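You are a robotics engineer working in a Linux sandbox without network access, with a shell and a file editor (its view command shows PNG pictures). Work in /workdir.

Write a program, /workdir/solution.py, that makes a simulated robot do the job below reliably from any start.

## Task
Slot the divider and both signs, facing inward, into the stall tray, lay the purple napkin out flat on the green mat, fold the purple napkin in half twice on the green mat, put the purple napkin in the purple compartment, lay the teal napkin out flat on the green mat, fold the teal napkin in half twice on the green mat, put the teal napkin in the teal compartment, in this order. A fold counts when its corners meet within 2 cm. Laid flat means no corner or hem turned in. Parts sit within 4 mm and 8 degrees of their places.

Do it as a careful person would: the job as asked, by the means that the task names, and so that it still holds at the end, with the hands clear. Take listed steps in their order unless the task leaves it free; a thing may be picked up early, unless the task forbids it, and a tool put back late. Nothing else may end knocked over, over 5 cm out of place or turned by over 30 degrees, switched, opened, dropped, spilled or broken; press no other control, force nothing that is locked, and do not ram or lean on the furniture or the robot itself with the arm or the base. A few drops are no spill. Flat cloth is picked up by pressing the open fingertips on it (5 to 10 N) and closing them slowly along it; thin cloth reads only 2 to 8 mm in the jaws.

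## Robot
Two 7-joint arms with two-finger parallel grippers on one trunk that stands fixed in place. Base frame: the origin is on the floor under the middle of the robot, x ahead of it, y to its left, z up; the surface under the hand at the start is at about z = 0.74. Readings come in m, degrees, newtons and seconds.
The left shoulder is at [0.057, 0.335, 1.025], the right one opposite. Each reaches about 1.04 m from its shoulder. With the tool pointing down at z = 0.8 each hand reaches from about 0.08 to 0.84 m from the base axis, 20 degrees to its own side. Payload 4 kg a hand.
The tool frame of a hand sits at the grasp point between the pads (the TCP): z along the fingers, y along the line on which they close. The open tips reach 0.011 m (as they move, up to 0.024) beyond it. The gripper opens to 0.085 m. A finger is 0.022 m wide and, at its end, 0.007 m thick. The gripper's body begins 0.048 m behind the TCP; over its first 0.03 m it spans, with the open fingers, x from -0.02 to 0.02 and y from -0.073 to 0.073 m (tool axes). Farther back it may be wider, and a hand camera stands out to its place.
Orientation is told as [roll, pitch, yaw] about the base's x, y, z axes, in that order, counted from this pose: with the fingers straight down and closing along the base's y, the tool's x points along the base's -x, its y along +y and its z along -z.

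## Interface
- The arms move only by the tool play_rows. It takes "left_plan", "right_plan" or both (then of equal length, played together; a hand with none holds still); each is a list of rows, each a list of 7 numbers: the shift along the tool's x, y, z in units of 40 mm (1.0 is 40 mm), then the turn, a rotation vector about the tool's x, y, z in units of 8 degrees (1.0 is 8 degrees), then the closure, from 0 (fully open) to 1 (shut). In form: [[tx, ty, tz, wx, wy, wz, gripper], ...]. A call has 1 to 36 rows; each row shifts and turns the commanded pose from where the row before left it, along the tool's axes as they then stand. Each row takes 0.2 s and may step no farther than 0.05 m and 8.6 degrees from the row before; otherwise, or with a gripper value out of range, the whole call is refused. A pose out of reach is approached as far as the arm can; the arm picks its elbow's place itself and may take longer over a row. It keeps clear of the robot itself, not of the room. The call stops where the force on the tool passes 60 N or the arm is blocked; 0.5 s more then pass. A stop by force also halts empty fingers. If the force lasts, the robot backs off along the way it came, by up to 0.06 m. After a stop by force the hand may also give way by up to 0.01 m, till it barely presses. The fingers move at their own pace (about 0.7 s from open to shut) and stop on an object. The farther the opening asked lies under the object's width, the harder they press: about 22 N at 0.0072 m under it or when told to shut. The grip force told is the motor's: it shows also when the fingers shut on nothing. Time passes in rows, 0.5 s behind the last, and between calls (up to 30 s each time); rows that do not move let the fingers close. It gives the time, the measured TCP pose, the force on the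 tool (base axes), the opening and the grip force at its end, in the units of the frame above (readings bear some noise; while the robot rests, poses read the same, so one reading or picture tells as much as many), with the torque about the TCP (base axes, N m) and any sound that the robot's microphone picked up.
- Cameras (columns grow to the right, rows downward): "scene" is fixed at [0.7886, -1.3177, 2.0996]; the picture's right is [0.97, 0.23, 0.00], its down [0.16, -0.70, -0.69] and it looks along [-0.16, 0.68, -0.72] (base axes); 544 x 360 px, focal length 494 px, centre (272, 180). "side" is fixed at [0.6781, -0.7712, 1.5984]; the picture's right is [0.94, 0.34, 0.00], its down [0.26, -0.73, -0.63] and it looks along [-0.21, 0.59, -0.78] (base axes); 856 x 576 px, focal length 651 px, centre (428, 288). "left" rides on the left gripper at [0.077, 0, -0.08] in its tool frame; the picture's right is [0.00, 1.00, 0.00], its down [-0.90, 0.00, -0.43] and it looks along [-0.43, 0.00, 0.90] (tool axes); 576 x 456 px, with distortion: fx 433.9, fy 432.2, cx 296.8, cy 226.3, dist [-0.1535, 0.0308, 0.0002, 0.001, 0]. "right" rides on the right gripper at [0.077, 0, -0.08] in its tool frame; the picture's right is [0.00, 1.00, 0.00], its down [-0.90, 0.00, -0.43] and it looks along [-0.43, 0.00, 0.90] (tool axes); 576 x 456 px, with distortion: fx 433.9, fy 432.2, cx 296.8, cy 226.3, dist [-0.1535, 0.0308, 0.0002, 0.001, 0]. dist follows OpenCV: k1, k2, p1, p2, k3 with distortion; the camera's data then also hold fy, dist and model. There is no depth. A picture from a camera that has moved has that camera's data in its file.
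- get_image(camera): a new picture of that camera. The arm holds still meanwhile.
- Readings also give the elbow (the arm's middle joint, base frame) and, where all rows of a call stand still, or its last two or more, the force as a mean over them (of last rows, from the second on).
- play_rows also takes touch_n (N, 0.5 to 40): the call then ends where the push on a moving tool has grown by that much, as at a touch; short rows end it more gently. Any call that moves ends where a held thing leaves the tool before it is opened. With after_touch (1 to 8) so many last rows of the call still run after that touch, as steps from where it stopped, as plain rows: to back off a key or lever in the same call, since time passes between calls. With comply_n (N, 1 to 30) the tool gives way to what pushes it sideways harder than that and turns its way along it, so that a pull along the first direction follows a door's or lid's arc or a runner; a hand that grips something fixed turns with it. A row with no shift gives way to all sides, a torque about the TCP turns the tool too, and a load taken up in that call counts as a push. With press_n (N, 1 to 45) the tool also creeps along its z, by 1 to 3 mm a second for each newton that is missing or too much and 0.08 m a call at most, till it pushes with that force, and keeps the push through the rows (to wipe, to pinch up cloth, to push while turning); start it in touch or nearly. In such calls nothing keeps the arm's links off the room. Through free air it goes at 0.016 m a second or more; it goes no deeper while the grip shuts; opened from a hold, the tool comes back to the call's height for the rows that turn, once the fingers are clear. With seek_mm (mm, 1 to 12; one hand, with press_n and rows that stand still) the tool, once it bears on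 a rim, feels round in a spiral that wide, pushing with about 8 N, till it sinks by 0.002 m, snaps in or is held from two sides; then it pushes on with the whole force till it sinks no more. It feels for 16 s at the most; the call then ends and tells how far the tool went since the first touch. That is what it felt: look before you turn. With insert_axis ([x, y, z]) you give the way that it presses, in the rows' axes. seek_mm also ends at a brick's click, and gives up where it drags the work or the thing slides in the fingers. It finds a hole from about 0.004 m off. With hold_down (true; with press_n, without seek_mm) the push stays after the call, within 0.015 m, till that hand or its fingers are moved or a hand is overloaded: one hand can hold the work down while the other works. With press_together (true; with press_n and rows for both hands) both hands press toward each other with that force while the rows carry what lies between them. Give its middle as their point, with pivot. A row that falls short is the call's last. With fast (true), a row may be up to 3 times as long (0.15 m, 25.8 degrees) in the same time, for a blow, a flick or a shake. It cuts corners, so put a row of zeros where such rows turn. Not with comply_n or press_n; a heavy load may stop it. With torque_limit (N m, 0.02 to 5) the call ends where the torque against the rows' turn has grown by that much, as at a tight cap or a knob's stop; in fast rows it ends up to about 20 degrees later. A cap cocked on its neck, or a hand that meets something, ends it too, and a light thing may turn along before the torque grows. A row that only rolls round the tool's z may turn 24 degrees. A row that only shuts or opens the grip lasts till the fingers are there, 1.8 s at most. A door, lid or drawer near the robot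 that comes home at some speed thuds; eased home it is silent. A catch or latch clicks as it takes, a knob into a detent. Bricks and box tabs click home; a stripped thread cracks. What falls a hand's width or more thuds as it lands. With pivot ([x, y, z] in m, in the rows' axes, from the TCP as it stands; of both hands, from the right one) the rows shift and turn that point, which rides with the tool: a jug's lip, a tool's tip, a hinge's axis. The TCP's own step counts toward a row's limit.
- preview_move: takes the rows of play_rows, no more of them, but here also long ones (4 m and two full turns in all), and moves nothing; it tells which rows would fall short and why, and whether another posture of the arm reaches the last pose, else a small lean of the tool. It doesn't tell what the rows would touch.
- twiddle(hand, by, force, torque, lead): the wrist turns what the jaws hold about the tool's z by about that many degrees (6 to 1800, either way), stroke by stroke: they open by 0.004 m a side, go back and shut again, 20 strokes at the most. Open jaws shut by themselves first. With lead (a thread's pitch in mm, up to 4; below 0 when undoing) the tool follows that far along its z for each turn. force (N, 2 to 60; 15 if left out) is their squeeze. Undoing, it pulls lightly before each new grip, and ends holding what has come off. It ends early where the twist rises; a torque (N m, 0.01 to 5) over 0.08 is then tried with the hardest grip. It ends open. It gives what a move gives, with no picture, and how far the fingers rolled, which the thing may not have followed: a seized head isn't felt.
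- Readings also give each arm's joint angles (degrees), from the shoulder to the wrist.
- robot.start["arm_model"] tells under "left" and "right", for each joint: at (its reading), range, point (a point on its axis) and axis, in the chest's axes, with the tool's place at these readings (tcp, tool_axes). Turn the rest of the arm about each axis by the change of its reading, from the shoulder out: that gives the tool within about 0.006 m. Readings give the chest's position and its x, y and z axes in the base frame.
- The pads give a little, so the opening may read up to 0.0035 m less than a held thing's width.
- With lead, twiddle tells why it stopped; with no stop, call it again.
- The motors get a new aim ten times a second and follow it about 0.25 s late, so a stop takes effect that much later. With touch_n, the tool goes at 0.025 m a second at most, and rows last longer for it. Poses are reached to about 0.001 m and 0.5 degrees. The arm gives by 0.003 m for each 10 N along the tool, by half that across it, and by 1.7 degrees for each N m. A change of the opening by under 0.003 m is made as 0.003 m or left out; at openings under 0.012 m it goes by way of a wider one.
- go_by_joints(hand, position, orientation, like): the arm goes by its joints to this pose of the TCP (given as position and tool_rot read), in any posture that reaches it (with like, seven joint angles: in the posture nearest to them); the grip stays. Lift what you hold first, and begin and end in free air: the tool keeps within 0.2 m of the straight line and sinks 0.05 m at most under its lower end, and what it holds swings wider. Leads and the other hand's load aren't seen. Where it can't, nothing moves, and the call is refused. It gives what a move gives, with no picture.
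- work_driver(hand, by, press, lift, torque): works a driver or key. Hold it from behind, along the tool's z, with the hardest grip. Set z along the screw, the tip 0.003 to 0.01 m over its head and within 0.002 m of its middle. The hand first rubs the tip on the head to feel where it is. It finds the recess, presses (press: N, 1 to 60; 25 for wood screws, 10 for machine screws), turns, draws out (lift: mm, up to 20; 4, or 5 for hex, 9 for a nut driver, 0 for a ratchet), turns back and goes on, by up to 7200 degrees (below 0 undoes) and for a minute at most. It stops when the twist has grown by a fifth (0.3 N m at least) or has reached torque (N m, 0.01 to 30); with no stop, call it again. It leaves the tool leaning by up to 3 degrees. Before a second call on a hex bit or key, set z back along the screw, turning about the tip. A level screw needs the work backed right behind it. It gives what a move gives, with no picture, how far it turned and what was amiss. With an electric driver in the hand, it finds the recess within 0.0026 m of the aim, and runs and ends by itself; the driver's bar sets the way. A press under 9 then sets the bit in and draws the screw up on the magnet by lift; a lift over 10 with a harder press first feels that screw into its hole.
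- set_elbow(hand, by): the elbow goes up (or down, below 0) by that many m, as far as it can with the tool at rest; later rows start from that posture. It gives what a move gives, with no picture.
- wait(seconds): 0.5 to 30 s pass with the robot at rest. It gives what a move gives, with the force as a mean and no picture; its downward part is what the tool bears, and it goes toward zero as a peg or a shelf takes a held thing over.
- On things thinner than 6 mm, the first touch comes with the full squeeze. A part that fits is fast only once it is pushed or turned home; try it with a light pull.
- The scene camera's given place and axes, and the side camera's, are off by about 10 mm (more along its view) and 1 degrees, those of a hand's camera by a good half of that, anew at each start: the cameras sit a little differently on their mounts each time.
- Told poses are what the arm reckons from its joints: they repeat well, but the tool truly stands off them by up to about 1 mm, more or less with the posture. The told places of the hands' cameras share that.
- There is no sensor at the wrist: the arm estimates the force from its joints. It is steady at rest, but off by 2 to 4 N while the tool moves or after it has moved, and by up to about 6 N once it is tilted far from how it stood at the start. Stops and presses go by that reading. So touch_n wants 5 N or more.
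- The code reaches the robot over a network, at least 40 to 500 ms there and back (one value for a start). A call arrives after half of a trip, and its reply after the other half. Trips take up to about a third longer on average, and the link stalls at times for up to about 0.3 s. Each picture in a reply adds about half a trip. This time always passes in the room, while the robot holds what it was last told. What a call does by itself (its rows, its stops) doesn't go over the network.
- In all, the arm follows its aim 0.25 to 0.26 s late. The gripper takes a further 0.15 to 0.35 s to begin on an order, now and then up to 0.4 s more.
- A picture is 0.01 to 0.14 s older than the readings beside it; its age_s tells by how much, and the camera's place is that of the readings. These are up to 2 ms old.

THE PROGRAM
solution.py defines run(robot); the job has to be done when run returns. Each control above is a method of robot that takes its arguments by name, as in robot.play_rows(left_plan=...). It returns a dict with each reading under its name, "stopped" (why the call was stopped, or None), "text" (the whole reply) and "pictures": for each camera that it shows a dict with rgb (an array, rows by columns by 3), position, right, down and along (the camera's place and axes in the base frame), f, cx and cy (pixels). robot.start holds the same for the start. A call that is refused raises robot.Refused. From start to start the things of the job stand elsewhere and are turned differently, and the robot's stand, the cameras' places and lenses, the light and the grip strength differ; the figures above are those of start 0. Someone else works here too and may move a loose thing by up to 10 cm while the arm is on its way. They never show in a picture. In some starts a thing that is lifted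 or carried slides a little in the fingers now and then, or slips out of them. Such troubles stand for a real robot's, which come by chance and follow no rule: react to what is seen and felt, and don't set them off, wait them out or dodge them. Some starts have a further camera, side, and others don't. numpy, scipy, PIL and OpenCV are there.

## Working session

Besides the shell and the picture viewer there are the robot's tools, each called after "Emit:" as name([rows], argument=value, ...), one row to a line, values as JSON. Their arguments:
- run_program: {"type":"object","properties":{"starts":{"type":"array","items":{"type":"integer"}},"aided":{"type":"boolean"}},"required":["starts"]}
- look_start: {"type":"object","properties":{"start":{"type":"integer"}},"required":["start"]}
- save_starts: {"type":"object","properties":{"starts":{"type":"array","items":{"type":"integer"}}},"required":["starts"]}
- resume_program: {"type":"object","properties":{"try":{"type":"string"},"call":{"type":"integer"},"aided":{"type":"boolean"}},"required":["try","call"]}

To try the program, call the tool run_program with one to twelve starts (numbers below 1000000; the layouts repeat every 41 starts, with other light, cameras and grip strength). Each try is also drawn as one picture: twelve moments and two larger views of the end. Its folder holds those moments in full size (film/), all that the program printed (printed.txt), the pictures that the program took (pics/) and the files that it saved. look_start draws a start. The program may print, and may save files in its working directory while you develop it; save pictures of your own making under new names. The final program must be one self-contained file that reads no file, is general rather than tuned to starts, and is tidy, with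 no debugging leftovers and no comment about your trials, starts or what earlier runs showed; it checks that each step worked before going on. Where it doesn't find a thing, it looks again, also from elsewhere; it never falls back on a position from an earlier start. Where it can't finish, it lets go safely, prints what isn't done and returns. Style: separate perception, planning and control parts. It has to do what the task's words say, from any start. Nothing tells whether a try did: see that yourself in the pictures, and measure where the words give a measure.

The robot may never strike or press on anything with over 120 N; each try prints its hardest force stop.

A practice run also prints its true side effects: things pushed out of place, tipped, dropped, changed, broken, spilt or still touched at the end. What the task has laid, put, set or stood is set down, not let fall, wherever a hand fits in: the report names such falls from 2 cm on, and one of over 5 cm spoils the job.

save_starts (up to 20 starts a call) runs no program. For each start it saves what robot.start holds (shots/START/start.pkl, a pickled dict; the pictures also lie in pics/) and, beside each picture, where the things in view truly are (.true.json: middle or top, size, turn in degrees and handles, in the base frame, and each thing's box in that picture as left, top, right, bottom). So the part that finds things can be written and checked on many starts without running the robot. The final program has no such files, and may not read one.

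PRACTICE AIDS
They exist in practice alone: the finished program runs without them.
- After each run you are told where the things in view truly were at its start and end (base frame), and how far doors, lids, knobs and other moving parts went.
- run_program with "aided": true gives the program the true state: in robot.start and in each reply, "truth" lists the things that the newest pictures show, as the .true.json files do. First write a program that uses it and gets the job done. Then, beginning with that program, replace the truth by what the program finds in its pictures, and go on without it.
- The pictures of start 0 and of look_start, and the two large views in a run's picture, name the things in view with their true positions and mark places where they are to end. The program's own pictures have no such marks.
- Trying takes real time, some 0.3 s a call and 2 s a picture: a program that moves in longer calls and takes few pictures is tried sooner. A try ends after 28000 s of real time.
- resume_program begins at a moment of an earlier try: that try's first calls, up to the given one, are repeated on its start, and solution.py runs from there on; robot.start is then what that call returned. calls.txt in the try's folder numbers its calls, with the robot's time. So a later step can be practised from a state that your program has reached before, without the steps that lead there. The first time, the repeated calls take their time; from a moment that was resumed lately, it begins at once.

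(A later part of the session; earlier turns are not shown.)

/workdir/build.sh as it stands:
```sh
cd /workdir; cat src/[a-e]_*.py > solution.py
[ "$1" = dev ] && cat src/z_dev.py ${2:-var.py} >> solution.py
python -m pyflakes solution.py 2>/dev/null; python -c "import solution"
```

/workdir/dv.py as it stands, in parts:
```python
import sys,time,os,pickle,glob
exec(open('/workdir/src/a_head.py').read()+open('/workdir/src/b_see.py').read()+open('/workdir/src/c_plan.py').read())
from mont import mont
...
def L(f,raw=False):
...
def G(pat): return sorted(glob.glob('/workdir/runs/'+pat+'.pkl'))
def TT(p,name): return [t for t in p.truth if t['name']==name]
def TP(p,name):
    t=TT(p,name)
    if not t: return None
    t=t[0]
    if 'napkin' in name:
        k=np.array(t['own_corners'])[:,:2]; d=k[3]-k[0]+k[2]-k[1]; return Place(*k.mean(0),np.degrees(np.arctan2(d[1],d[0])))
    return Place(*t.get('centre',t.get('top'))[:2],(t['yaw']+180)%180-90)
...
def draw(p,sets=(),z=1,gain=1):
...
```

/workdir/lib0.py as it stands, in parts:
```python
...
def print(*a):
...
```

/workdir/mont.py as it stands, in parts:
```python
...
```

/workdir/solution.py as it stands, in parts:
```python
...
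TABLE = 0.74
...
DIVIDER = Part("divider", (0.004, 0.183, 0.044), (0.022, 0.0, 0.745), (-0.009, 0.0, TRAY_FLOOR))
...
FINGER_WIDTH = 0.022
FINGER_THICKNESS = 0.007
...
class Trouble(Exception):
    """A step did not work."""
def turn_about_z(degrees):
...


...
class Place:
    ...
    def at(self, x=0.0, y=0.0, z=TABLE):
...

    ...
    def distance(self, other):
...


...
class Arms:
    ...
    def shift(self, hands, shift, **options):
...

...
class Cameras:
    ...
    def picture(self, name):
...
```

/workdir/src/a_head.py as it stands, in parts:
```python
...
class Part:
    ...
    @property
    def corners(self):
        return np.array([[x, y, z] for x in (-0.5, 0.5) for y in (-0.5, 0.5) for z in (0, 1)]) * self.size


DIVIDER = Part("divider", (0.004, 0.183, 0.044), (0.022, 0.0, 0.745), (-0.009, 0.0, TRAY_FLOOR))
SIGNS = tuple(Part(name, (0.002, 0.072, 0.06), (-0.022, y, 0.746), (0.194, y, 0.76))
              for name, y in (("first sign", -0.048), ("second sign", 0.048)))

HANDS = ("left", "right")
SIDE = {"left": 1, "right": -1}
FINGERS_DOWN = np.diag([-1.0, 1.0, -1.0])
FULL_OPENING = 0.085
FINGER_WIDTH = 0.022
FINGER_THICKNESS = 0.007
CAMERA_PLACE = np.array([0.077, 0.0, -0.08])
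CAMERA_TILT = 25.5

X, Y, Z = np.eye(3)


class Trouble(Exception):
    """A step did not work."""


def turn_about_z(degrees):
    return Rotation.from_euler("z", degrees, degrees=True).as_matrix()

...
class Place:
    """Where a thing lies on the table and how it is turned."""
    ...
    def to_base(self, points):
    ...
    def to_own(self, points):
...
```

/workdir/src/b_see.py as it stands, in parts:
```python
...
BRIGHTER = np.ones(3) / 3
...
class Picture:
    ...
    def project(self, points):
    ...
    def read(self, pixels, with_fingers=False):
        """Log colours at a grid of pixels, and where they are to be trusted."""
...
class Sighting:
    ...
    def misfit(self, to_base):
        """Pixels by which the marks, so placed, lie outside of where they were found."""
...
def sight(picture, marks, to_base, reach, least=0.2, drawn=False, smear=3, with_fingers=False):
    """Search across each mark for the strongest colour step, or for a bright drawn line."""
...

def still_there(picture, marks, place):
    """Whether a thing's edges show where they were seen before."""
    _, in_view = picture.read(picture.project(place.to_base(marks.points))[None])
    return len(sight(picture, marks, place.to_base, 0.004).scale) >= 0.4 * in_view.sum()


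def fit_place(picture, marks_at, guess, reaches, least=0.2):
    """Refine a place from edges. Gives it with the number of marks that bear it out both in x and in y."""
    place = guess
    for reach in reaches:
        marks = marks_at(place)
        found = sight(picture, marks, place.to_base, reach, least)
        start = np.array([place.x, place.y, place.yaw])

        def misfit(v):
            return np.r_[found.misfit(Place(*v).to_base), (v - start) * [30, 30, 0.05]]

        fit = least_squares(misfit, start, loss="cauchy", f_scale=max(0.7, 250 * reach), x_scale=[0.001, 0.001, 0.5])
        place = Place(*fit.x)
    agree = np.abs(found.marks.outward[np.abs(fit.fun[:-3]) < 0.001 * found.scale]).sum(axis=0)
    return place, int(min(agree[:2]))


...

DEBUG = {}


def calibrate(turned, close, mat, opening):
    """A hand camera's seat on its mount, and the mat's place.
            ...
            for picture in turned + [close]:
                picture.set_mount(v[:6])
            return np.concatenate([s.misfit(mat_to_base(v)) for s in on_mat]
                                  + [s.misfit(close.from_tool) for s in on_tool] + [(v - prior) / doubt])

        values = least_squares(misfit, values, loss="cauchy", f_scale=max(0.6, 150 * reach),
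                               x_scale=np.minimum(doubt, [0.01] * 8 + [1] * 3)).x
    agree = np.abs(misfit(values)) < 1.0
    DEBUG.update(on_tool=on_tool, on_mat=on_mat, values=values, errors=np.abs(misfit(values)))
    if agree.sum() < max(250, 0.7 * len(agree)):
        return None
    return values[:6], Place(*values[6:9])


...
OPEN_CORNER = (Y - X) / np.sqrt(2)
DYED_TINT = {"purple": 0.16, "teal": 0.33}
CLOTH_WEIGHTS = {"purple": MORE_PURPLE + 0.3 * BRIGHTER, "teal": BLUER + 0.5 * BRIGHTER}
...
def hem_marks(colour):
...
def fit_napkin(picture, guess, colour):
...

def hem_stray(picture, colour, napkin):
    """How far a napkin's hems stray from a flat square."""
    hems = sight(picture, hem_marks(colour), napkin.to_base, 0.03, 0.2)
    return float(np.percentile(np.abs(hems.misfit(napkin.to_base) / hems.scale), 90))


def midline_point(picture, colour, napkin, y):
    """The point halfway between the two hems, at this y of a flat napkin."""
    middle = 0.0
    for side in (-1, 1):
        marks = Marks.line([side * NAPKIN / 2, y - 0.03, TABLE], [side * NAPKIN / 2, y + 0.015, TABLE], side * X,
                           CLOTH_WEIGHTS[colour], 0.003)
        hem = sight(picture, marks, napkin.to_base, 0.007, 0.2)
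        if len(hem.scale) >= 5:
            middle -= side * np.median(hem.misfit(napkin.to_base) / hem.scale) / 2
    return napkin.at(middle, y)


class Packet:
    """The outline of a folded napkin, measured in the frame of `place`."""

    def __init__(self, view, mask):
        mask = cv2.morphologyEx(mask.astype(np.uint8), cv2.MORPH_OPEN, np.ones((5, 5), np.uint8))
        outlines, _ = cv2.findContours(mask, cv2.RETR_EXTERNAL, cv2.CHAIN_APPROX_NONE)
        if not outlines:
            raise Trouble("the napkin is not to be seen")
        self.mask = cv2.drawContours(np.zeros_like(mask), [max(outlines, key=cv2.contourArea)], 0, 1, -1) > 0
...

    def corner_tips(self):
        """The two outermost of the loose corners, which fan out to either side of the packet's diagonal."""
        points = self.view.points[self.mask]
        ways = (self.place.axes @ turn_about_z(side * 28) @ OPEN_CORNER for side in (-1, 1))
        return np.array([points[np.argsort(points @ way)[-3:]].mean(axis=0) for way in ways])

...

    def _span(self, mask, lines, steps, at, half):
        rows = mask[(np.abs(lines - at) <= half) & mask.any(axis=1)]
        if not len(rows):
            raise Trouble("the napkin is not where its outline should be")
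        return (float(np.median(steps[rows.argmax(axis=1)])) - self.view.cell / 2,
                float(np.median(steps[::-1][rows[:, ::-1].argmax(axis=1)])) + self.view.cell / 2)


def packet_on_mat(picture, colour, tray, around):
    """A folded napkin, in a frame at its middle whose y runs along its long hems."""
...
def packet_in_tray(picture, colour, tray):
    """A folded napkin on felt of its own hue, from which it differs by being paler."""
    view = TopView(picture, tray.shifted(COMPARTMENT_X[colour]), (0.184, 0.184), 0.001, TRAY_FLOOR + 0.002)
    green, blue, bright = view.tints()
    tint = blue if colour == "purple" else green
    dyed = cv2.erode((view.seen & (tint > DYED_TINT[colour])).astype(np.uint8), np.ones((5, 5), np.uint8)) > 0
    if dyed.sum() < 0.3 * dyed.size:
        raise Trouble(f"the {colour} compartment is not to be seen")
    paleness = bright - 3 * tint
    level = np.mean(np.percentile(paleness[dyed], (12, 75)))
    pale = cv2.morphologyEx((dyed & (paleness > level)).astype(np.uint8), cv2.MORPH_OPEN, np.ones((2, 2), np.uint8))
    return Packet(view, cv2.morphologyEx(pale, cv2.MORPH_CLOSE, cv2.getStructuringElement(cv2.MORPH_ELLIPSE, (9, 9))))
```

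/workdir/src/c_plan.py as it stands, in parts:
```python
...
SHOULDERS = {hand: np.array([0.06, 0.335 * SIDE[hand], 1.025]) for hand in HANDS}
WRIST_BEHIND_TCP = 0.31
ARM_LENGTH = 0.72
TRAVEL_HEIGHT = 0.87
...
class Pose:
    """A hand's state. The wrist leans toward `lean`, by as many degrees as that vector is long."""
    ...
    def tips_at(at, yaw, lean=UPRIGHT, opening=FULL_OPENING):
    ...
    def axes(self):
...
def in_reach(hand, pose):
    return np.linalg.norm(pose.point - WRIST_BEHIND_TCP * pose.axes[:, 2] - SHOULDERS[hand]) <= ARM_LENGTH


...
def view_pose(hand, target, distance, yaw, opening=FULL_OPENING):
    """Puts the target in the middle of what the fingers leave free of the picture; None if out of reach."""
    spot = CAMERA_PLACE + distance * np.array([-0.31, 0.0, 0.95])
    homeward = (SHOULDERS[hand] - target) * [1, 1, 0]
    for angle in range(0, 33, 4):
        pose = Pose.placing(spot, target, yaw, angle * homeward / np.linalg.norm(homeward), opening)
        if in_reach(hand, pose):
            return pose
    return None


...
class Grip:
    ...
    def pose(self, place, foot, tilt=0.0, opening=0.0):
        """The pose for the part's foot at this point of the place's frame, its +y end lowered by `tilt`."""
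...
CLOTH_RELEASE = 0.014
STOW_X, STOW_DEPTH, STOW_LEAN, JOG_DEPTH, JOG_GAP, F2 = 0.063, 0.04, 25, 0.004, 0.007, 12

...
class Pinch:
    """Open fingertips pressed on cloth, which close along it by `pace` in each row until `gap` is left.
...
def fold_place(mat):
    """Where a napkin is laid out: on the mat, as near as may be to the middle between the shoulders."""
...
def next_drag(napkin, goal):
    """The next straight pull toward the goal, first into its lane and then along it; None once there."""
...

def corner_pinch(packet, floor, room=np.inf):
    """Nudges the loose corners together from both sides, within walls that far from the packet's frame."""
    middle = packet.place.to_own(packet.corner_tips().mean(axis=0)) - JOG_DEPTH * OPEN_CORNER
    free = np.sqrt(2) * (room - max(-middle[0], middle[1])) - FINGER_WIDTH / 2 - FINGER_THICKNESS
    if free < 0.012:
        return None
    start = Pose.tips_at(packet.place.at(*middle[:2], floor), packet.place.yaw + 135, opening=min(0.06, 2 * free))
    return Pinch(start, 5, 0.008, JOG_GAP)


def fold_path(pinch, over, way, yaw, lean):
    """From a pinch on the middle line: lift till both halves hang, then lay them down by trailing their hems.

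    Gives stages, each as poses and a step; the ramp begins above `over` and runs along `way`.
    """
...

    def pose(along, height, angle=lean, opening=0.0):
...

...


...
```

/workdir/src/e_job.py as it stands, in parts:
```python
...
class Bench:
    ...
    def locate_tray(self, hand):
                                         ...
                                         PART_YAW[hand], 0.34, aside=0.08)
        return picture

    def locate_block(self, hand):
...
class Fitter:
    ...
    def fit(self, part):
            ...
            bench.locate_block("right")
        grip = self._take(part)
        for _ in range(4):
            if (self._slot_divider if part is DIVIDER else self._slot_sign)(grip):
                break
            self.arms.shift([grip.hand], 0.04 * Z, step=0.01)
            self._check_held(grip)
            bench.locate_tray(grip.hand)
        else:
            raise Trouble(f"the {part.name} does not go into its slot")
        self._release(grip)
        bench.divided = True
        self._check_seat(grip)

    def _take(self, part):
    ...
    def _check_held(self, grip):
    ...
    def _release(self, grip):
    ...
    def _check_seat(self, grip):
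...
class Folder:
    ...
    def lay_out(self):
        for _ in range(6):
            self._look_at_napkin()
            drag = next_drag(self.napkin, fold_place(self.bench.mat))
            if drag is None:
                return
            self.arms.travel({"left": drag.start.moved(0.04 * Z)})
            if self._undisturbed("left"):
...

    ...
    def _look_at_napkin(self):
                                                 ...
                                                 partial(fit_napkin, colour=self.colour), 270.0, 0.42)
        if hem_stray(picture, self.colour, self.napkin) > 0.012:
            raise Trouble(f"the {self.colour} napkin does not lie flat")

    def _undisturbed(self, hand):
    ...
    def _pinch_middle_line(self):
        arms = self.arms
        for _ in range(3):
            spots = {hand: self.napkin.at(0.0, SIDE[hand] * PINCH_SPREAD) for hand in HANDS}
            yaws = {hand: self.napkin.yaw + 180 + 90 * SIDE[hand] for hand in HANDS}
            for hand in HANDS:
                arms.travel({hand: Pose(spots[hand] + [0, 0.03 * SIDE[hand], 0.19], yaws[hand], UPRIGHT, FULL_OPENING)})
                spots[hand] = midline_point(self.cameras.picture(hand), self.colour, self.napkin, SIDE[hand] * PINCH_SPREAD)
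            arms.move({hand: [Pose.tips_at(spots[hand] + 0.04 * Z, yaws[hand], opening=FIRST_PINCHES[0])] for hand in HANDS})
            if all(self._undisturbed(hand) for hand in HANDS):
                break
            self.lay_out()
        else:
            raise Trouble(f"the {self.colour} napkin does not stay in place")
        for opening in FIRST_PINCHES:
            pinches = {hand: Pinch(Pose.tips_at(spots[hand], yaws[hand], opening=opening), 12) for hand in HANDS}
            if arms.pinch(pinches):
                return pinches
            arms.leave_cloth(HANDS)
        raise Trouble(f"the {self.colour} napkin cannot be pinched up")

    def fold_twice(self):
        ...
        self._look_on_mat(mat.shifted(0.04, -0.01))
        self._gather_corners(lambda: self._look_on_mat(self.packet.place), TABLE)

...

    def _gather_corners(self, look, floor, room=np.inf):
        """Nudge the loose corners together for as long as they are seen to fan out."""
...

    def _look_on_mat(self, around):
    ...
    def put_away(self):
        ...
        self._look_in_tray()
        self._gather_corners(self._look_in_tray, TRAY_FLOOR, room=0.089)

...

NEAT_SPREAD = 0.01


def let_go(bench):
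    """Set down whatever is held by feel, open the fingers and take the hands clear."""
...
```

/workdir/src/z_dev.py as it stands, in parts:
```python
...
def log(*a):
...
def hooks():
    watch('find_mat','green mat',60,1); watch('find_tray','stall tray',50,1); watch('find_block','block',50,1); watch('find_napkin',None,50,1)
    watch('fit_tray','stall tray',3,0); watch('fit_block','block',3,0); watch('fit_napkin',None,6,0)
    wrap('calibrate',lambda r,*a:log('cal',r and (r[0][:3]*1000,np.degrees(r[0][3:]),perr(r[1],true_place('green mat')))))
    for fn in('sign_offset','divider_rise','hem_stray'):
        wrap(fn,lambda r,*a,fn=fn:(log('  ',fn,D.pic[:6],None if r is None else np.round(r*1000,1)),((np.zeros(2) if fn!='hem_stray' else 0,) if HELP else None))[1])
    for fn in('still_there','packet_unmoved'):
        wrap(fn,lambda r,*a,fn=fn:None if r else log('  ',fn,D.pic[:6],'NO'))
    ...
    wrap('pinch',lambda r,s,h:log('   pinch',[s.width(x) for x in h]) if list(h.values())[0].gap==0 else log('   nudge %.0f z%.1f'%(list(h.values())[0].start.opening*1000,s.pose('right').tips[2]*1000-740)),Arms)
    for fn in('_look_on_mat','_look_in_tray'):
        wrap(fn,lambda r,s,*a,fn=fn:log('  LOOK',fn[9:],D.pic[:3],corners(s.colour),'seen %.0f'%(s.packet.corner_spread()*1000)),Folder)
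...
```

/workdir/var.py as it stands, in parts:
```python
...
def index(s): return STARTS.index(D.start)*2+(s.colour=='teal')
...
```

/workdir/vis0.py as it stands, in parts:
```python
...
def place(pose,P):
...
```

```bash
cd /workdir && python - <<'E'
s=open('src/b_see.py').read()
i=s.index('    def corner_tips'); j=s.index('    def _span(self')
s=s[:i]+'''    def corners(self):
        """The loose corners that show: the top layer's, by its printed border, and those that stick out below it."""
        mask, grid = self.mask.astype(np.uint8), self.place.to_own(self.view.points)
        outward = grid @ OPEN_CORNER

        def tip(region):
            return grid[region][np.argsort(outward[region])[-3:]].mean(axis=0)

        corners = [tip(self.mask)]
        bright = self.view.log @ BRIGHTER
        border = cv2.morphologyEx(bright.astype(np.float32), cv2.MORPH_BLACKHAT, np.ones((7, 7), np.uint8)) > 0.1
        inner = largest_patch(cv2.erode(mask, disc(3)) & ~cv2.dilate(border.astype(np.uint8), disc(1)))
        if inner.any() and (corners[0] - tip(inner)) @ OPEN_CORNER > 0.01:
            corners.append(tip(inner) + BORDER_INSET * OPEN_CORNER)

        cover = cv2.filter2D(cv2.GaussianBlur(mask.astype(np.float32), (0, 0), 1.0), -1, disc(6) / disc(6).sum())
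        rim = self.mask & (cv2.erode(mask, disc(1)) == 0) & (outward > outward[self.mask].max() - 0.02)
        cover[~rim] = 1.0
        corners += list(grid[(cover < CORNER_COVER) & (cover == cv2.erode(cover, disc(3)))])
        return np.array(corners)

    def corner_spread(self):
        corners = self.corners()
        return float(np.linalg.norm(corners[:, None] - corners, axis=2).max())

'''+s[j:]
s=s.replace('''class Packet:''','''def disc(radius):
    return (np.hypot(*np.mgrid[-radius:radius + 1, -radius:radius + 1]) < radius + 0.3).astype(np.uint8)


def largest_patch(mask):
    _, labels, stats, _ = cv2.connectedComponentsWithStats(mask.astype(np.uint8), connectivity=4)
    return labels == 1 + np.argmax(np.r_[stats[1:, cv2.CC_STAT_AREA], 0])


class Packet:''')
s=s.replace('''DYED_TINT =''','''BORDER_INSET = 0.018
CORNER_COVER = 0.44
DYED_TINT =''')
s=s.replace('cv2.getStructuringElement(cv2.MORPH_ELLIPSE, (9, 9))','disc(4)')
open('src/b_see.py','w').write(s)
E
cat > t_pk.py <<'E'
from dv import *
def gap(k): return np.linalg.norm(k[:,None]-k[None],axis=2).max()
U=np.array([1,1,0])/2**.5; ims=[]; runs=sys.argv[1].split(',') if len(sys.argv)>1 else ['034']
GG=lambda *ps:sum((G(r+'*/*'+p) for r in runs for p in ps),[])
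for kind,fs in (('tray',GG('ri_put_away*','gather','look_in_tray')),('mat',GG('ri_look_at_packet','look_on_mat'))):
    R=[]; last=None; C=[]
    for f in fs:
        p=L(f); c=p.tag.split()[0]; tray=TP(p,'stall tray') or Place(0,-2); t=TT(p,c+' napkin')
        if not t: continue
        k=np.array(t[0]['own_corners'])
        if gap(k)>0.06 or (last is not None and np.allclose(k,last,atol=0.0015)): continue
        last=k
        try: pk=packet_in_tray(p,c,tray) if kind=='tray' else packet_on_mat(p,c,tray,Place(*(k.mean(0)[:2]+[0.06,-0.06])))
        except Trouble as e: print(f,e); continue
        tips=pk.place.to_base(pk.corners()); u=k@U; mid=lambda k,w:((k@w).max()+(k@w).min())/2
        r=[pk.corner_spread(),gap(k),mid(tips,U)-mid(k,U),mid(tips,OPEN_CORNER)-mid(k,OPEN_CORNER)]
        R.append(np.array(r)*1000); C.append([(tips[1]-k[0])@U*1000,(tips[1]-k[0])@OPEN_CORNER*1000] if len(tips)>1 else [99,99])
        if (abs(r[2])>0.008 or r[0]-r[1]>0.006 or r[0]-r[1]<-0.01) and len(ims)<30:
            v=pk.view; im=np.clip(np.exp(v.log[...,::-1])-15,0,255).astype(np.uint8); z=2.5; im=cv2.resize(im,None,fx=z,fy=z)
            def px(q): o=v.place.to_own(q); return int((o[1]-v.ys[0])*1000*z+1),int((o[0]-v.xs[0])*1000*z+1)
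            cv2.drawContours(im,[(q*z+1).astype(np.int32) for q in cv2.findContours(pk.mask.astype(np.uint8),0,1)[0]],0,(0,255,255),1)
            for i,q in enumerate(k): cv2.circle(im,px(q),2,(0,0,255) if i else (0,0,0),-1)
            for i,q in enumerate(tips): cv2.circle(im,px(q),5,(255,0,0) if i!=1 else (255,255,255),1)
            a,b=px(k.mean(0)); im=cv2.copyMakeBorder(im,250,250,250,250,0)[b+185:b+375,a+80:a+320].copy(); cv2.putText(im,f[14:30]+' %d/%d'%(r[0]*1000,r[1]*1000),(2,12),0,0.45,(255,255,255)); ims.append(im)
    R=np.array(R); print(kind,len(R),'mean',R.mean(0),'sd',R.std(0),'p2/98',np.percentile(R[:,2:],[2,98],axis=0).T.ravel(),'c0',np.percentile(C,[5,25,50,75,95],axis=0).T)
    for lo,hi in((0,10),(10,15),(15,20),(20,25),(25,35),(35,60)):
        m=(R[:,1]>=lo)&(R[:,1]<hi)
        if m.any(): print('  true',lo,hi,m.sum(),'seen',np.percentile(R[m,0],[0,10,50,90,100]))
ims+=[ims[0]*0]*(-len(ims)%6); cv2.imwrite('v/a.png',np.vstack([np.hstack(ims[i:i+6]) for i in range(0,len(ims),6)]))
E
python t_pk.py 034,033,026
```

```text
tray 101 mean [13.4 17.8 -1.   1.2] sd [8.5 8.8 3.2 4.6] p2/98 [-7.8  3.5 -5.4 13.6] c0 [[-3.5 -1.4  0.7  2.1  4.2]
 [-5.1 -3.  -1.6  2.7  6.9]]
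  true 0 10 17 seen [ 0.5  3.1  8.3 10.7 14.4]
  true 10 15 29 seen [ 0.5  2.7 10.2 15.2 17.1]
  true 15 20 23 seen [ 2.1  3.9 15.  19.4 20.6]
  true 20 25 10 seen [ 4.8 12.  15.7 22.5 22.8]
  true 25 35 17 seen [ 3.6 11.5 26.4 31.  32.8]
  true 35 60 5 seen [ 1.7  4.8 24.7 40.5 42.7]
mat 99 mean [11.2 13.6 -1.6  1.2] sd [7.9 7.2 2.3 2.6] p2/98 [-6.8  2.5 -2.4  7.1] c0 [[-4.5 -2.4 -0.4  0.7  2.6]
 [-4.1 -3.1 -1.8  1.4  7. ]]
  true 0 10 34 seen [ 0.5  2.7  7.8  9.5 11.3]
  true 10 15 35 seen [ 1.7  3.1  9.9 14.3 16.3]
  true 15 20 16 seen [ 4.9  7.5 15.7 19.2 19.7]
  true 20 25 7 seen [ 3.6  8.2 14.1 19.7 23.7]
  true 25 35 6 seen [17.9 22.  26.3 32.6 33.8]
  true 35 60 1 seen [57.4 57.4 57.4 57.4 57.4]
```

View /workdir/v/a.png

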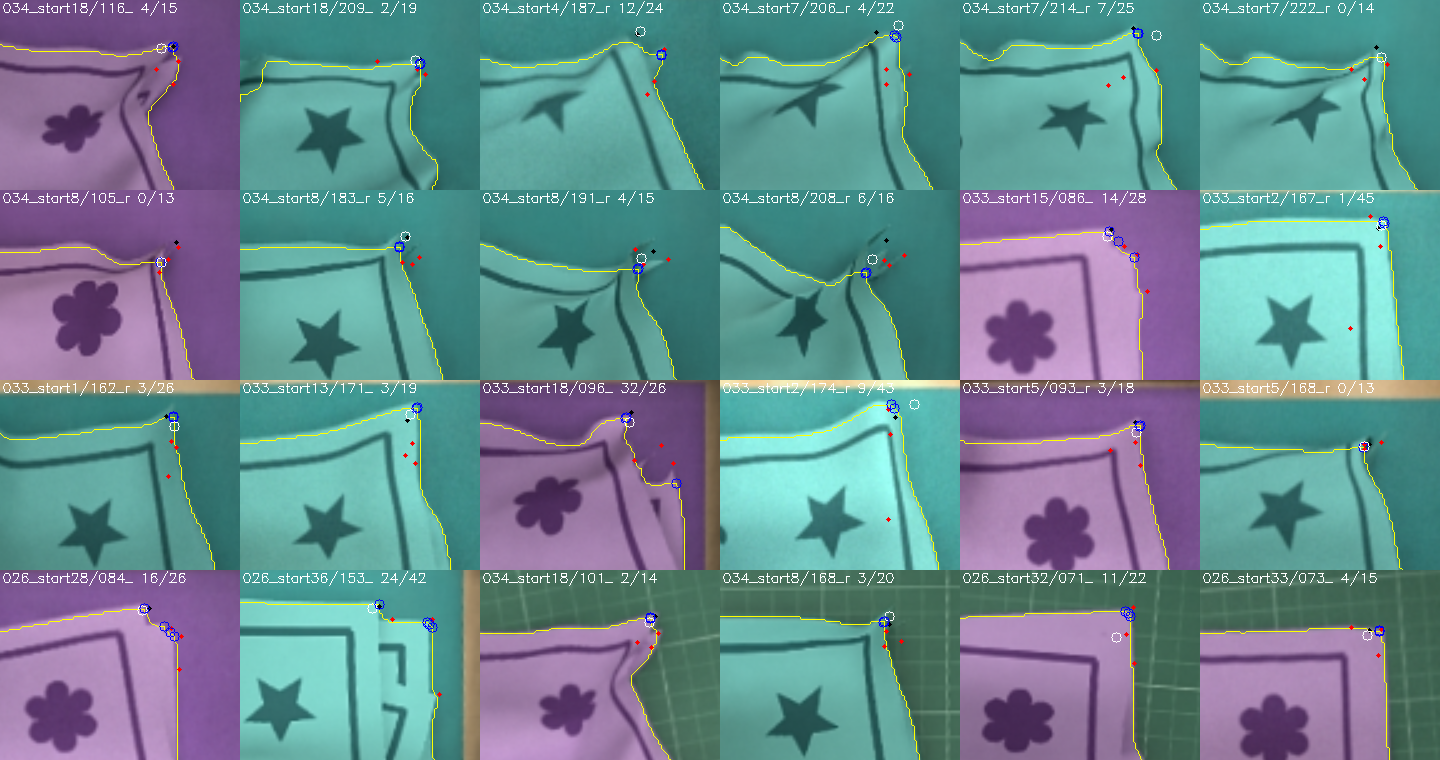

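```bash
cd /workdir && grep -h hem_stray runs/0{24,25,26,27,28,29,30,31,32,33,34}*/log.txt | awk '{print $NF}' | sort -n | tail -12 | tr '\n' ' '; echo; grep hem_stray runs/0{24,25,26,27,28,29,30,31,32,33,34}*/log.txt | awk '$NF>7' | cut -c6-70; echo; grep -c . /dev/null; grep -E "BAD|NO$" runs/0{24,25,26,27,32,33,34}*/log.txt | grep -v " [0-9]*_sc\| [0-9]*_si" | cut -c6-110 | head -50; grep " cal " runs/034*/log.txt | cut -c6-150
```

```text
12.9 13.0 15.6 17.5 18.6 18.8 19.0 19.1 19.3 19.3 27.3 28.4 
024_start6/log.txt:[284]    hem_stray 157_le 19.0
025_start14/log.txt:[273]    hem_stray 112_le 27.3
025_start22/log.txt:[217]    hem_stray 104_le 18.6
026_start25/log.txt:[ 75]    hem_stray 036_le 28.4
026_start25/log.txt:[199]    hem_stray 095_le 19.3
026_start36/log.txt:[185]    hem_stray 092_le 17.5
027_start2/log.txt:[229]    hem_stray 108_le 19.3
029_start6/log.txt:[201]    hem_stray 091_le 19.1
030_start13/log.txt:[238]    hem_stray 113_le 13.0
030_start13/log.txt:[252]    hem_stray 122_le 12.7
030_start13/log.txt:[266]    hem_stray 131_le 12.8
030_start13/log.txt:[279]    hem_stray 140_le 12.9
031_start6/log.txt:[223]    hem_stray 099_le 18.8
032_start6/log.txt:[212]    hem_stray 098_le 15.6

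0
024_start15/log.txt:[ 60]    fit_tray 027_ri [-2.  -2.5  0. ] BAD
024_start15/log.txt:[ 67]    fit_tray 032_ri [-2.  -2.6  0.1] BAD
024_start15/log.txt:[ 99]    fit_tray 055_ri [-2.1 -2.5 -0.4] BAD
024_start15/log.txt:[100]    fit_tray 057_ri [-2.3 -2.5 -0.4] BAD
024_start15/log.txt:[128]    fit_tray 076_ri [-2.5 -2.4 -0.4] BAD
024_start15/log.txt:[129]    fit_tray 078_ri [-2.4 -2.5 -0.4] BAD
024_start15/log.txt:[157]    fit_tray 098_ri [-1.9 -3.1  0. ] BAD
024_start16/log.txt:[ 68]    find_block 030_ri None BAD
024_start16/log.txt:[ 70]    find_block 033_ri None BAD
024_start16/log.txt:[ 74]    find_block 035_ri None BAD
024_start16/log.txt:[ 76]    find_block 037_ri None BAD
024_start2/log.txt:[ 62]    find_block 031_ri None BAD
024_start2/log.txt:[ 65]    find_block 033_ri None BAD
024_start2/log.txt:[294]    find_napkin 166_ri None BAD
024_start2/log.txt:[297]    find_napkin 168_ri None BAD
024_start2/log.txt:[300]    find_napkin 170_ri None BAD
024_start4/log.txt:[310]    find_napkin 160_ri None BAD
025_start0/log.txt:[ 67]    find_napkin 033_ri None BAD
025_start0/log.txt:[ 70]    find_napkin 035_ri None BAD
025_start0/log.txt:[ 73]    find_napkin 037_ri None BAD
026_start28/log.txt:[ 54]    fit_tray 027_ri [-1.  -4.   0.2] BAD
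026_start34/log.txt:[ 71]    find_napkin 031_ri None BAD
026_start34/log.txt:[ 74]    find_napkin 033_ri None BAD
026_start34/log.txt:[ 78]    find_napkin 035_ri None BAD
027_start15/log.txt:[ 60]    fit_tray 027_ri [-1.7 -2.6  0. ] BAD
027_start2/log.txt:[213]    find_napkin 099_ri None BAD
027_start2/log.txt:[216]    find_napkin 101_ri None BAD
027_start2/log.txt:[219]    find_napkin 103_ri None BAD
027_start4/log.txt:[228]    find_napkin 097_ri None BAD
032_start15/log.txt:[ 61]    fit_tray 027_ri [-2.  -2.7  0.1] BAD
032_start2/log.txt:[209]    find_napkin 098_ri None BAD
032_start2/log.txt:[212]    find_napkin 100_ri None BAD
032_start2/log.txt:[215]    find_napkin 102_ri None BAD
032_start4/log.txt:[218]    find_napkin 096_ri None BAD
033_start15/log.txt:[ 61]    fit_tray 027_ri [-1.7 -2.8  0. ] BAD
033_start2/log.txt:[203]    find_napkin 095_ri None BAD
033_start2/log.txt:[206]    find_napkin 097_ri None BAD
033_start2/log.txt:[208]    find_napkin 099_ri None BAD
033_start4/log.txt:[224]    find_napkin 099_ri None BAD
034_start15/log.txt:[ 60]    fit_tray 027_ri [-2.  -2.5  0. ] BAD
034_start2/log.txt:[230]    find_napkin 105_ri None BAD
034_start2/log.txt:[233]    find_napkin 107_ri None BAD
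034_start2/log.txt:[236]    find_napkin 109_ri None BAD
034_start4/log.txt:[233]    find_napkin 101_ri None BAD
034_start1/log.txt:[ 35] cal (array([ 5.7,  0.2, -8.9]), array([-0.4, -0.2,  0.2]), array([ 0. ,  0.6, -0. ]))
034_start1/log.txt:[ 60] cal (array([ 2.9, -1.5, -1.2]), array([ 0.2,  0.5, -0.1]), array([ 0.7,  1.1, -0.1]))
034_start13/log.txt:[ 32] cal (array([-1.3, -4.4, -6.2]), array([ 0.5, -0. ,  0.1]), array([0. , 0.3, 0.1]))
034_start13/log.txt:[ 52] cal (array([ 0.1, -1.1,  9.9]), array([0. , 0.1, 0.4]), array([-0.6,  0.3,  0.1]))
034_start15/log.txt:[ 33] cal (array([  0.4,  -4.9, -12.3]), array([-0.2, -0. , -0.1]), array([-0.9, -0.7,  0.1]))
034_start15/log.txt:[ 54] cal (array([-3.4,  0.9, -6.8]), array([0.7, 0.1, 0.1]), array([-0.9, -2.4,  0. ]))
034_start18/log.txt:[ 29] cal (array([ 1.6, -3.5, -4.3]), array([-0.2, -0.4,  0.1]), array([-0.4, -0.4, -0. ]))
034_start18/log.txt:[ 50] cal (array([0.1, 2.8, 8.7]), array([-0.4, -0.6,  0.3]), array([ 0.5, -0.7,  0.1]))
034_start2/log.txt:[ 27] cal (array([ -0. ,  -5.9, -15.7]), array([-0.2, -0.1,  0.2]), array([ 0.2,  0.6, -0. ]))
034_start2/log.txt:[ 49] cal (array([5.4, 4.9, 9.2]), array([ 0.1,  0.2, -0.4]), array([-0.6,  0.9,  0.1]))
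034_start3/log.txt:[ 34] cal (array([ 2.4, -2.1, -0.6]), array([-0.1,  0.1,  0.6]), array([-0.3,  0.6,  0.1]))
034_start3/log.txt:[ 56] cal (array([  1.9,   4.7, -11.4]), array([-0.4, -0.4,  0.2]), array([-0.9,  1. ,  0.1]))
034_start37/log.txt:[ 33] cal (array([-6. ,  2.4,  8.5]), array([-0.1,  0.2, -0.2]), array([ 0.2, -0.8,  0.1]))
034_start37/log.txt:[ 55] cal (array([  2.3,   1.5, -12.7]), array([ 0.2, -0.2, -0. ]), array([ 0.9, -0.6,  0.1]))
034_start4/log.txt:[ 34] cal (array([ 0.5, -0.8,  6.9]), array([-0.1, -0.2, -0.5]), array([-0.4,  0.1,  0. ]))
034_start4/log.txt:[ 57] cal (array([ 1.4, -3.8, -6.1]), array([-0.2,  0.4, -0.2]), array([-0.3,  0.1, -0.1]))
034_start5/log.txt:[ 31] cal (array([0.3, 0.8, 6.6]), array([-0.2, -0.2, -0.1]), array([ 0.2, -0.8,  0.1]))
034_start5/log.txt:[ 52] cal (array([-2.3, -6.2, -6.3]), array([-0.2, -0.3, -0.3]), array([ 1. ,  0.2, -0. ]))
034_start6/log.txt:[ 34] cal (array([ 6.2, -3.3, -0.6]), array([-0.2,  0.5, -0.3]), array([ 0.3, -0.1, -0.1]))
034_start6/log.txt:[ 55] cal (array([ 0.4, -4.1,  1.8]), array([ 0.3, -0.3, -0.2]), array([-1.4,  0.3,  0.1]))
034_start7/log.txt:[ 35] cal (array([ -0. ,   2.6, -11.6]), array([-0.1,  0. , -0.2]), array([-0.6, -0.1, -0. ]))
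034_start7/log.txt:[ 59] cal (array([ 1.3,  4.4, -6.9]), array([-0.2, -0.3,  0. ]), array([-0.9,  0.5,  0.1]))
034_start8/log.txt:[ 31] cal (array([-2.5,  5.4, -2.3]), array([0. , 0.1, 0.2]), array([-0.6, -0.1,  0. ]))
034_start8/log.txt:[ 52] cal (array([-3.7,  0.8, 13.4]), array([ 0.1, -0.1, -0.1]), array([ 0.3, -0.9,  0.1]))
```

```bash
cd /workdir && cat > t_h.py <<'E'
from dv import *
ims=[]
for pat in ('024_start6/157*','025_start14/112*','025_start22/104*','026_start25/036*','026_start36/092*','027_start2/108*','030_start13/113*','030_start13/140*'):
    p=L(G(pat)[0]); c=p.tag.split()[0]; n=TP(p,c+' napkin'); h=sight(p,hem_marks(c),n.to_base,0.03,0.2)
    im=draw(p,[(p.project(n.to_base(hem_marks(c).points)),(0,255,255)),(h.pixels,(0,0,255))],0.7); cv2.putText(im,pat,(2,12),0,0.45,(255,255,255)); ims.append(im)
cv2.imwrite('v/a.png',np.vstack([np.hstack(ims[:4]),np.hstack(ims[4:])]))
E
python t_h.py; sed -n '/113_le/,/FOLD_ONCE/p' runs/030_start13/log.txt | head -20; cat runs/030_start13/printed.txt
```

```text
[238]    fit_napkin 113_le [-0.8 -6.6  2.8] BAD
[238]    hem_stray 113_le 13.0
[238] LAY_OUT teal (-143,129,0) (-132,-121,0) (139,-144,0) (136,135,0) top 0 open 0.98 GAP 272
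[240]    mid -6.0
[244]    mid 1.8
[246]    still_there 119_le NO
[252]    fit_napkin 122_le [-0.8 -6.6  2.8] BAD
[252]    hem_stray 122_le 12.7
[252] LAY_OUT teal (-143,129,0) (-132,-121,0) (139,-144,0) (136,135,0) top 0 open 0.98 GAP 272
[254]    mid -5.8
[257]    mid 1.9
[259]    still_there 128_le NO
[266]    fit_napkin 131_le [-0.7 -6.6  2.8] BAD
[266]    hem_stray 131_le 12.8
[266] LAY_OUT teal (-143,129,0) (-132,-121,0) (139,-144,0) (136,135,0) top 0 open 0.98 GAP 272
[268]    mid -6.0
[271]    mid 1.8
[273]    still_there 137_le NO
[279]    fit_napkin 140_le [-0.7 -6.5  2.8] BAD
[279]    hem_stray 140_le 12.9
Stopped: the teal napkin does not stay in place. Not done: fold the teal napkin in half; fold the teal napkin in half again; put the teal napkin in its compartment.
```

View /workdir/v/a.png

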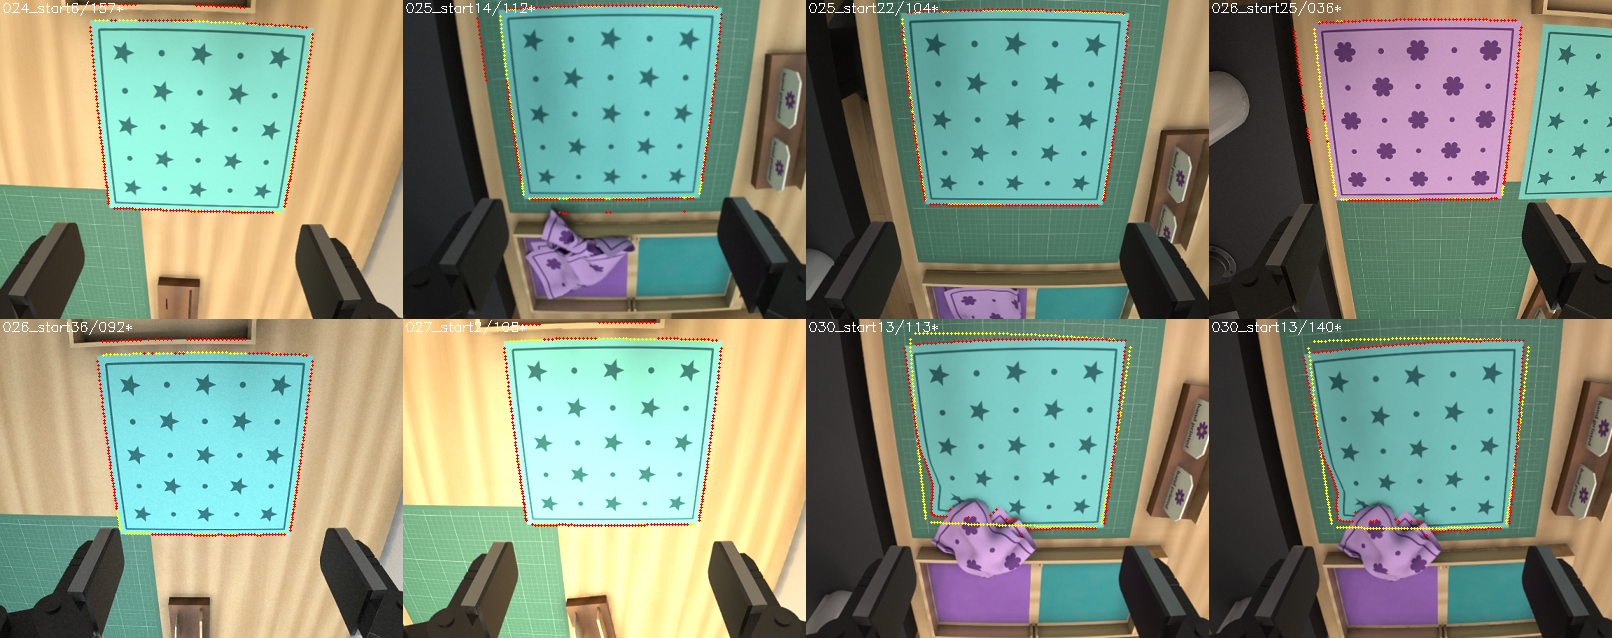

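```bash
cd /workdir && python - <<'E'
s=open('src/b_see.py').read()
i=s.index('def hem_stray'); j=s.index('def midline_point')
s=s[:i]+'''def lies_flat(picture, colour, napkin):
    """Whether the hems show along the outline of the whole square."""
    return share_seen(picture, hem_marks(colour), napkin, 0.008) > 0.8


'''+s[j:]
i=s.index('def still_there'); j=s.index('def fit_place')
s=s[:i]+'''def share_seen(picture, marks, place, reach):
    """The share of a thing's edges in view that show within reach of this place."""
    _, in_view = picture.read(picture.project(place.to_base(marks.points))[None])
    return (len(sight(picture, marks, place.to_base, reach).scale) + 1) / (in_view.sum() + 1)


def still_there(picture, marks, place):
    return share_seen(picture, marks, place, 0.004) >= 0.4


'''+s[j:]
s=s.replace('''DEBUG = {}


''','').replace('''    DEBUG.update(on_tool=on_tool, on_mat=on_mat, values=values, errors=np.abs(misfit(values)))
''','')
open('src/b_see.py','w').write(s)

s=open('src/c_plan.py').read()
s=s.replace('ARM_LENGTH = 0.72','WRIST_RANGE = (0.25, 0.72)')
s=s.replace('''    return np.linalg.norm(pose.point - WRIST_BEHIND_TCP * pose.axes[:, 2] - SHOULDERS[hand]) <= ARM_LENGTH
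''','''    stretch = np.linalg.norm(pose.point - WRIST_BEHIND_TCP * pose.axes[:, 2] - SHOULDERS[hand])
    return WRIST_RANGE[0] <= stretch <= WRIST_RANGE[1]
''')
s=s.replace("for angle in range(0, 33, 4):","for angle in sorted(range(-16, 33, 4), key=abs):")
i=s.index('def corner_pinch'); j=s.index('def fold_path')
s=s[:i]+'''def corner_pinch(packet, floor, room=np.inf):
    """Nudges the loose corners together from both sides, within walls that far from the packet's frame."""
    corners = packet.corners() @ turn_about_z(45)
    middle = turn_about_z(45) @ (corners.min(axis=0) + corners.max(axis=0)) / 2 - JOG_DEPTH * OPEN_CORNER
    free = np.sqrt(2) * (room - max(-middle[0], middle[1])) - FINGER_WIDTH / 2 - FINGER_THICKNESS
    for angle in range(0, 25, 2):
        spot = packet.place.at(*middle[:2], floor + FINGER_WIDTH / 2 * np.sin(np.radians(angle)))
        start = Pose.tips_at(spot, packet.place.yaw + 135, -angle * packet.place.axes @ OPEN_CORNER, min(0.06, 2 * free))
        if free > 0.012 and in_reach("right", start):
            return Pinch(start, 5, 0.008, JOG_GAP)
    return None


'''+s[j:]
s=s.replace('0.063, 0.04, 25, 0.004, 0.007, 12','0.058, 0.04, 25, 0.004, 0.009, 15')
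open('src/c_plan.py','w').write(s)

s=open('src/e_job.py').read()
s=s.replace('''            self._look_at_napkin()
            drag = next_drag(self.napkin, fold_place(self.bench.mat))
            if drag is None:
                return
''','''            picture = self._look_at_napkin()
            drag = next_drag(self.napkin, fold_place(self.bench.mat))
            if drag is None:
                if not lies_flat(picture, self.colour, self.napkin):
                    raise Trouble(f"the {self.colour} napkin does not lie flat")
                return
''')
s=s.replace('''        if hem_stray(picture, self.colour, self.napkin) > 0.012:
            raise Trouble(f"the {self.colour} napkin does not lie flat")
''','''        return picture
''')
s=s.replace('''self._gather_corners(lambda: self._look_on_mat(self.packet.place), TABLE)''','''self._gather_corners(lambda: self._look_on_mat(self.packet.place), TABLE, neat=0.013)''')
s=s.replace('TRAY_FLOOR, room=0.089)','TRAY_FLOOR, neat=0.011, room=0.089)')
s=s.replace('''    def _gather_corners(self, look, floor, room=np.inf):''','''    def _gather_corners(self, look, floor, neat, room=np.inf):''')
s=s.replace('''        for _ in range(3):
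            pinch = corner_pinch(self.packet, floor, room)
            if pinch is None or self.packet.corner_spread() < NEAT_SPREAD:''','''        for allowed in (neat, 0.014, 0.018):
            pinch = corner_pinch(self.packet, floor, room)
            if pinch is None or self.packet.corner_spread() < allowed:''')
s=s.replace('''NEAT_SPREAD = 0.01


''','')
s=s.replace('''        grip = self._take(part)
        for _ in range(4):
            if (self._slot_divider if part is DIVIDER else self._slot_sign)(grip):
                break
            self.arms.shift([grip.hand], 0.04 * Z, step=0.01)
            self._check_held(grip)
            bench.locate_tray(grip.hand)
        else:
            raise Trouble(f"the {part.name} does not go into its slot")
        self._release(grip)
        bench.divided = True
        self._check_seat(grip)
''','''        for _ in range(3):
            grip = self._take(part)
            try:
                return self._insert(grip)
            except Dropped:
                self._release(grip)
        raise Trouble(f"the {part.name} keeps slipping out of the fingers")

    def _insert(self, grip):
        for _ in range(4):
            if (self._slot_divider if grip.part is DIVIDER else self._slot_sign)(grip):
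                self._release(grip)
                self.bench.divided = True
                return self._check_seat(grip)
            self.arms.shift([grip.hand], 0.04 * Z, step=0.01)
            self._check_held(grip)
            self.bench.locate_tray(grip.hand)
        raise Trouble(f"the {grip.part.name} does not go into its slot")
''')
open('src/e_job.py','w').write(s)
s=open('src/z_dev.py').read()
s=s.replace("for fn in('sign_offset','divider_rise','hem_stray'):","for fn in('sign_offset','divider_rise'):").replace("('still_there','packet_unmoved')","('still_there','packet_unmoved','lies_flat')")
open('src/z_dev.py','w').write(s)
E
cat > t_h.py <<'E'
from dv import *
R=[]
for f in G('02[4-6]*/*look_at_napkin')+G('034*/*look_at_napkin'):
    p=L(f); c=p.tag.split()[0]; n=TP(p,c+' napkin'); m=TP(p,'green mat')
    if not n or not m or n.distance(m)>0.1: continue
    n=fit_napkin(p,n,c)
    if n: R.append((round(share_seen(p,hem_marks(c),n,0.008),2),f[14:]))
print(len(R),sorted(R)[:10])
E
python t_h.py; ./build.sh; grep -n "JOG\|STOW_" solution.py | head -3
```

```text
91 [(np.float64(0.9), '025_start10/041_le_look_at_napkin.pkl'), (np.float64(0.91), '034_start37/039_le_look_at_napkin.pkl'), (np.float64(0.97), '024_start8/109_le_look_at_napkin.pkl'), (np.float64(0.98), '024_start16/120_le_look_at_napkin.pkl'), (np.float64(0.98), '024_start2/119_le_look_at_napkin.pkl'), (np.float64(0.98), '024_start7/110_le_look_at_napkin.pkl'), (np.float64(0.98), '024_start7/173_le_look_at_napkin.pkl'), (np.float64(0.98), '024_start8/172_le_look_at_napkin.pkl'), (np.float64(0.98), '025_start23/103_le_look_at_napkin.pkl'), (np.float64(0.98), '026_start25/044_le_look_at_napkin.pkl')]
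774:STOW_X, STOW_DEPTH, STOW_LEAN, JOG_DEPTH, JOG_GAP, F2 = 0.058, 0.04, 25, 0.004, 0.009, 15
839:    x = packet.span_x(0.03)[0] + STOW_X
840:    opening = STOW_DEPTH + 0.008
```

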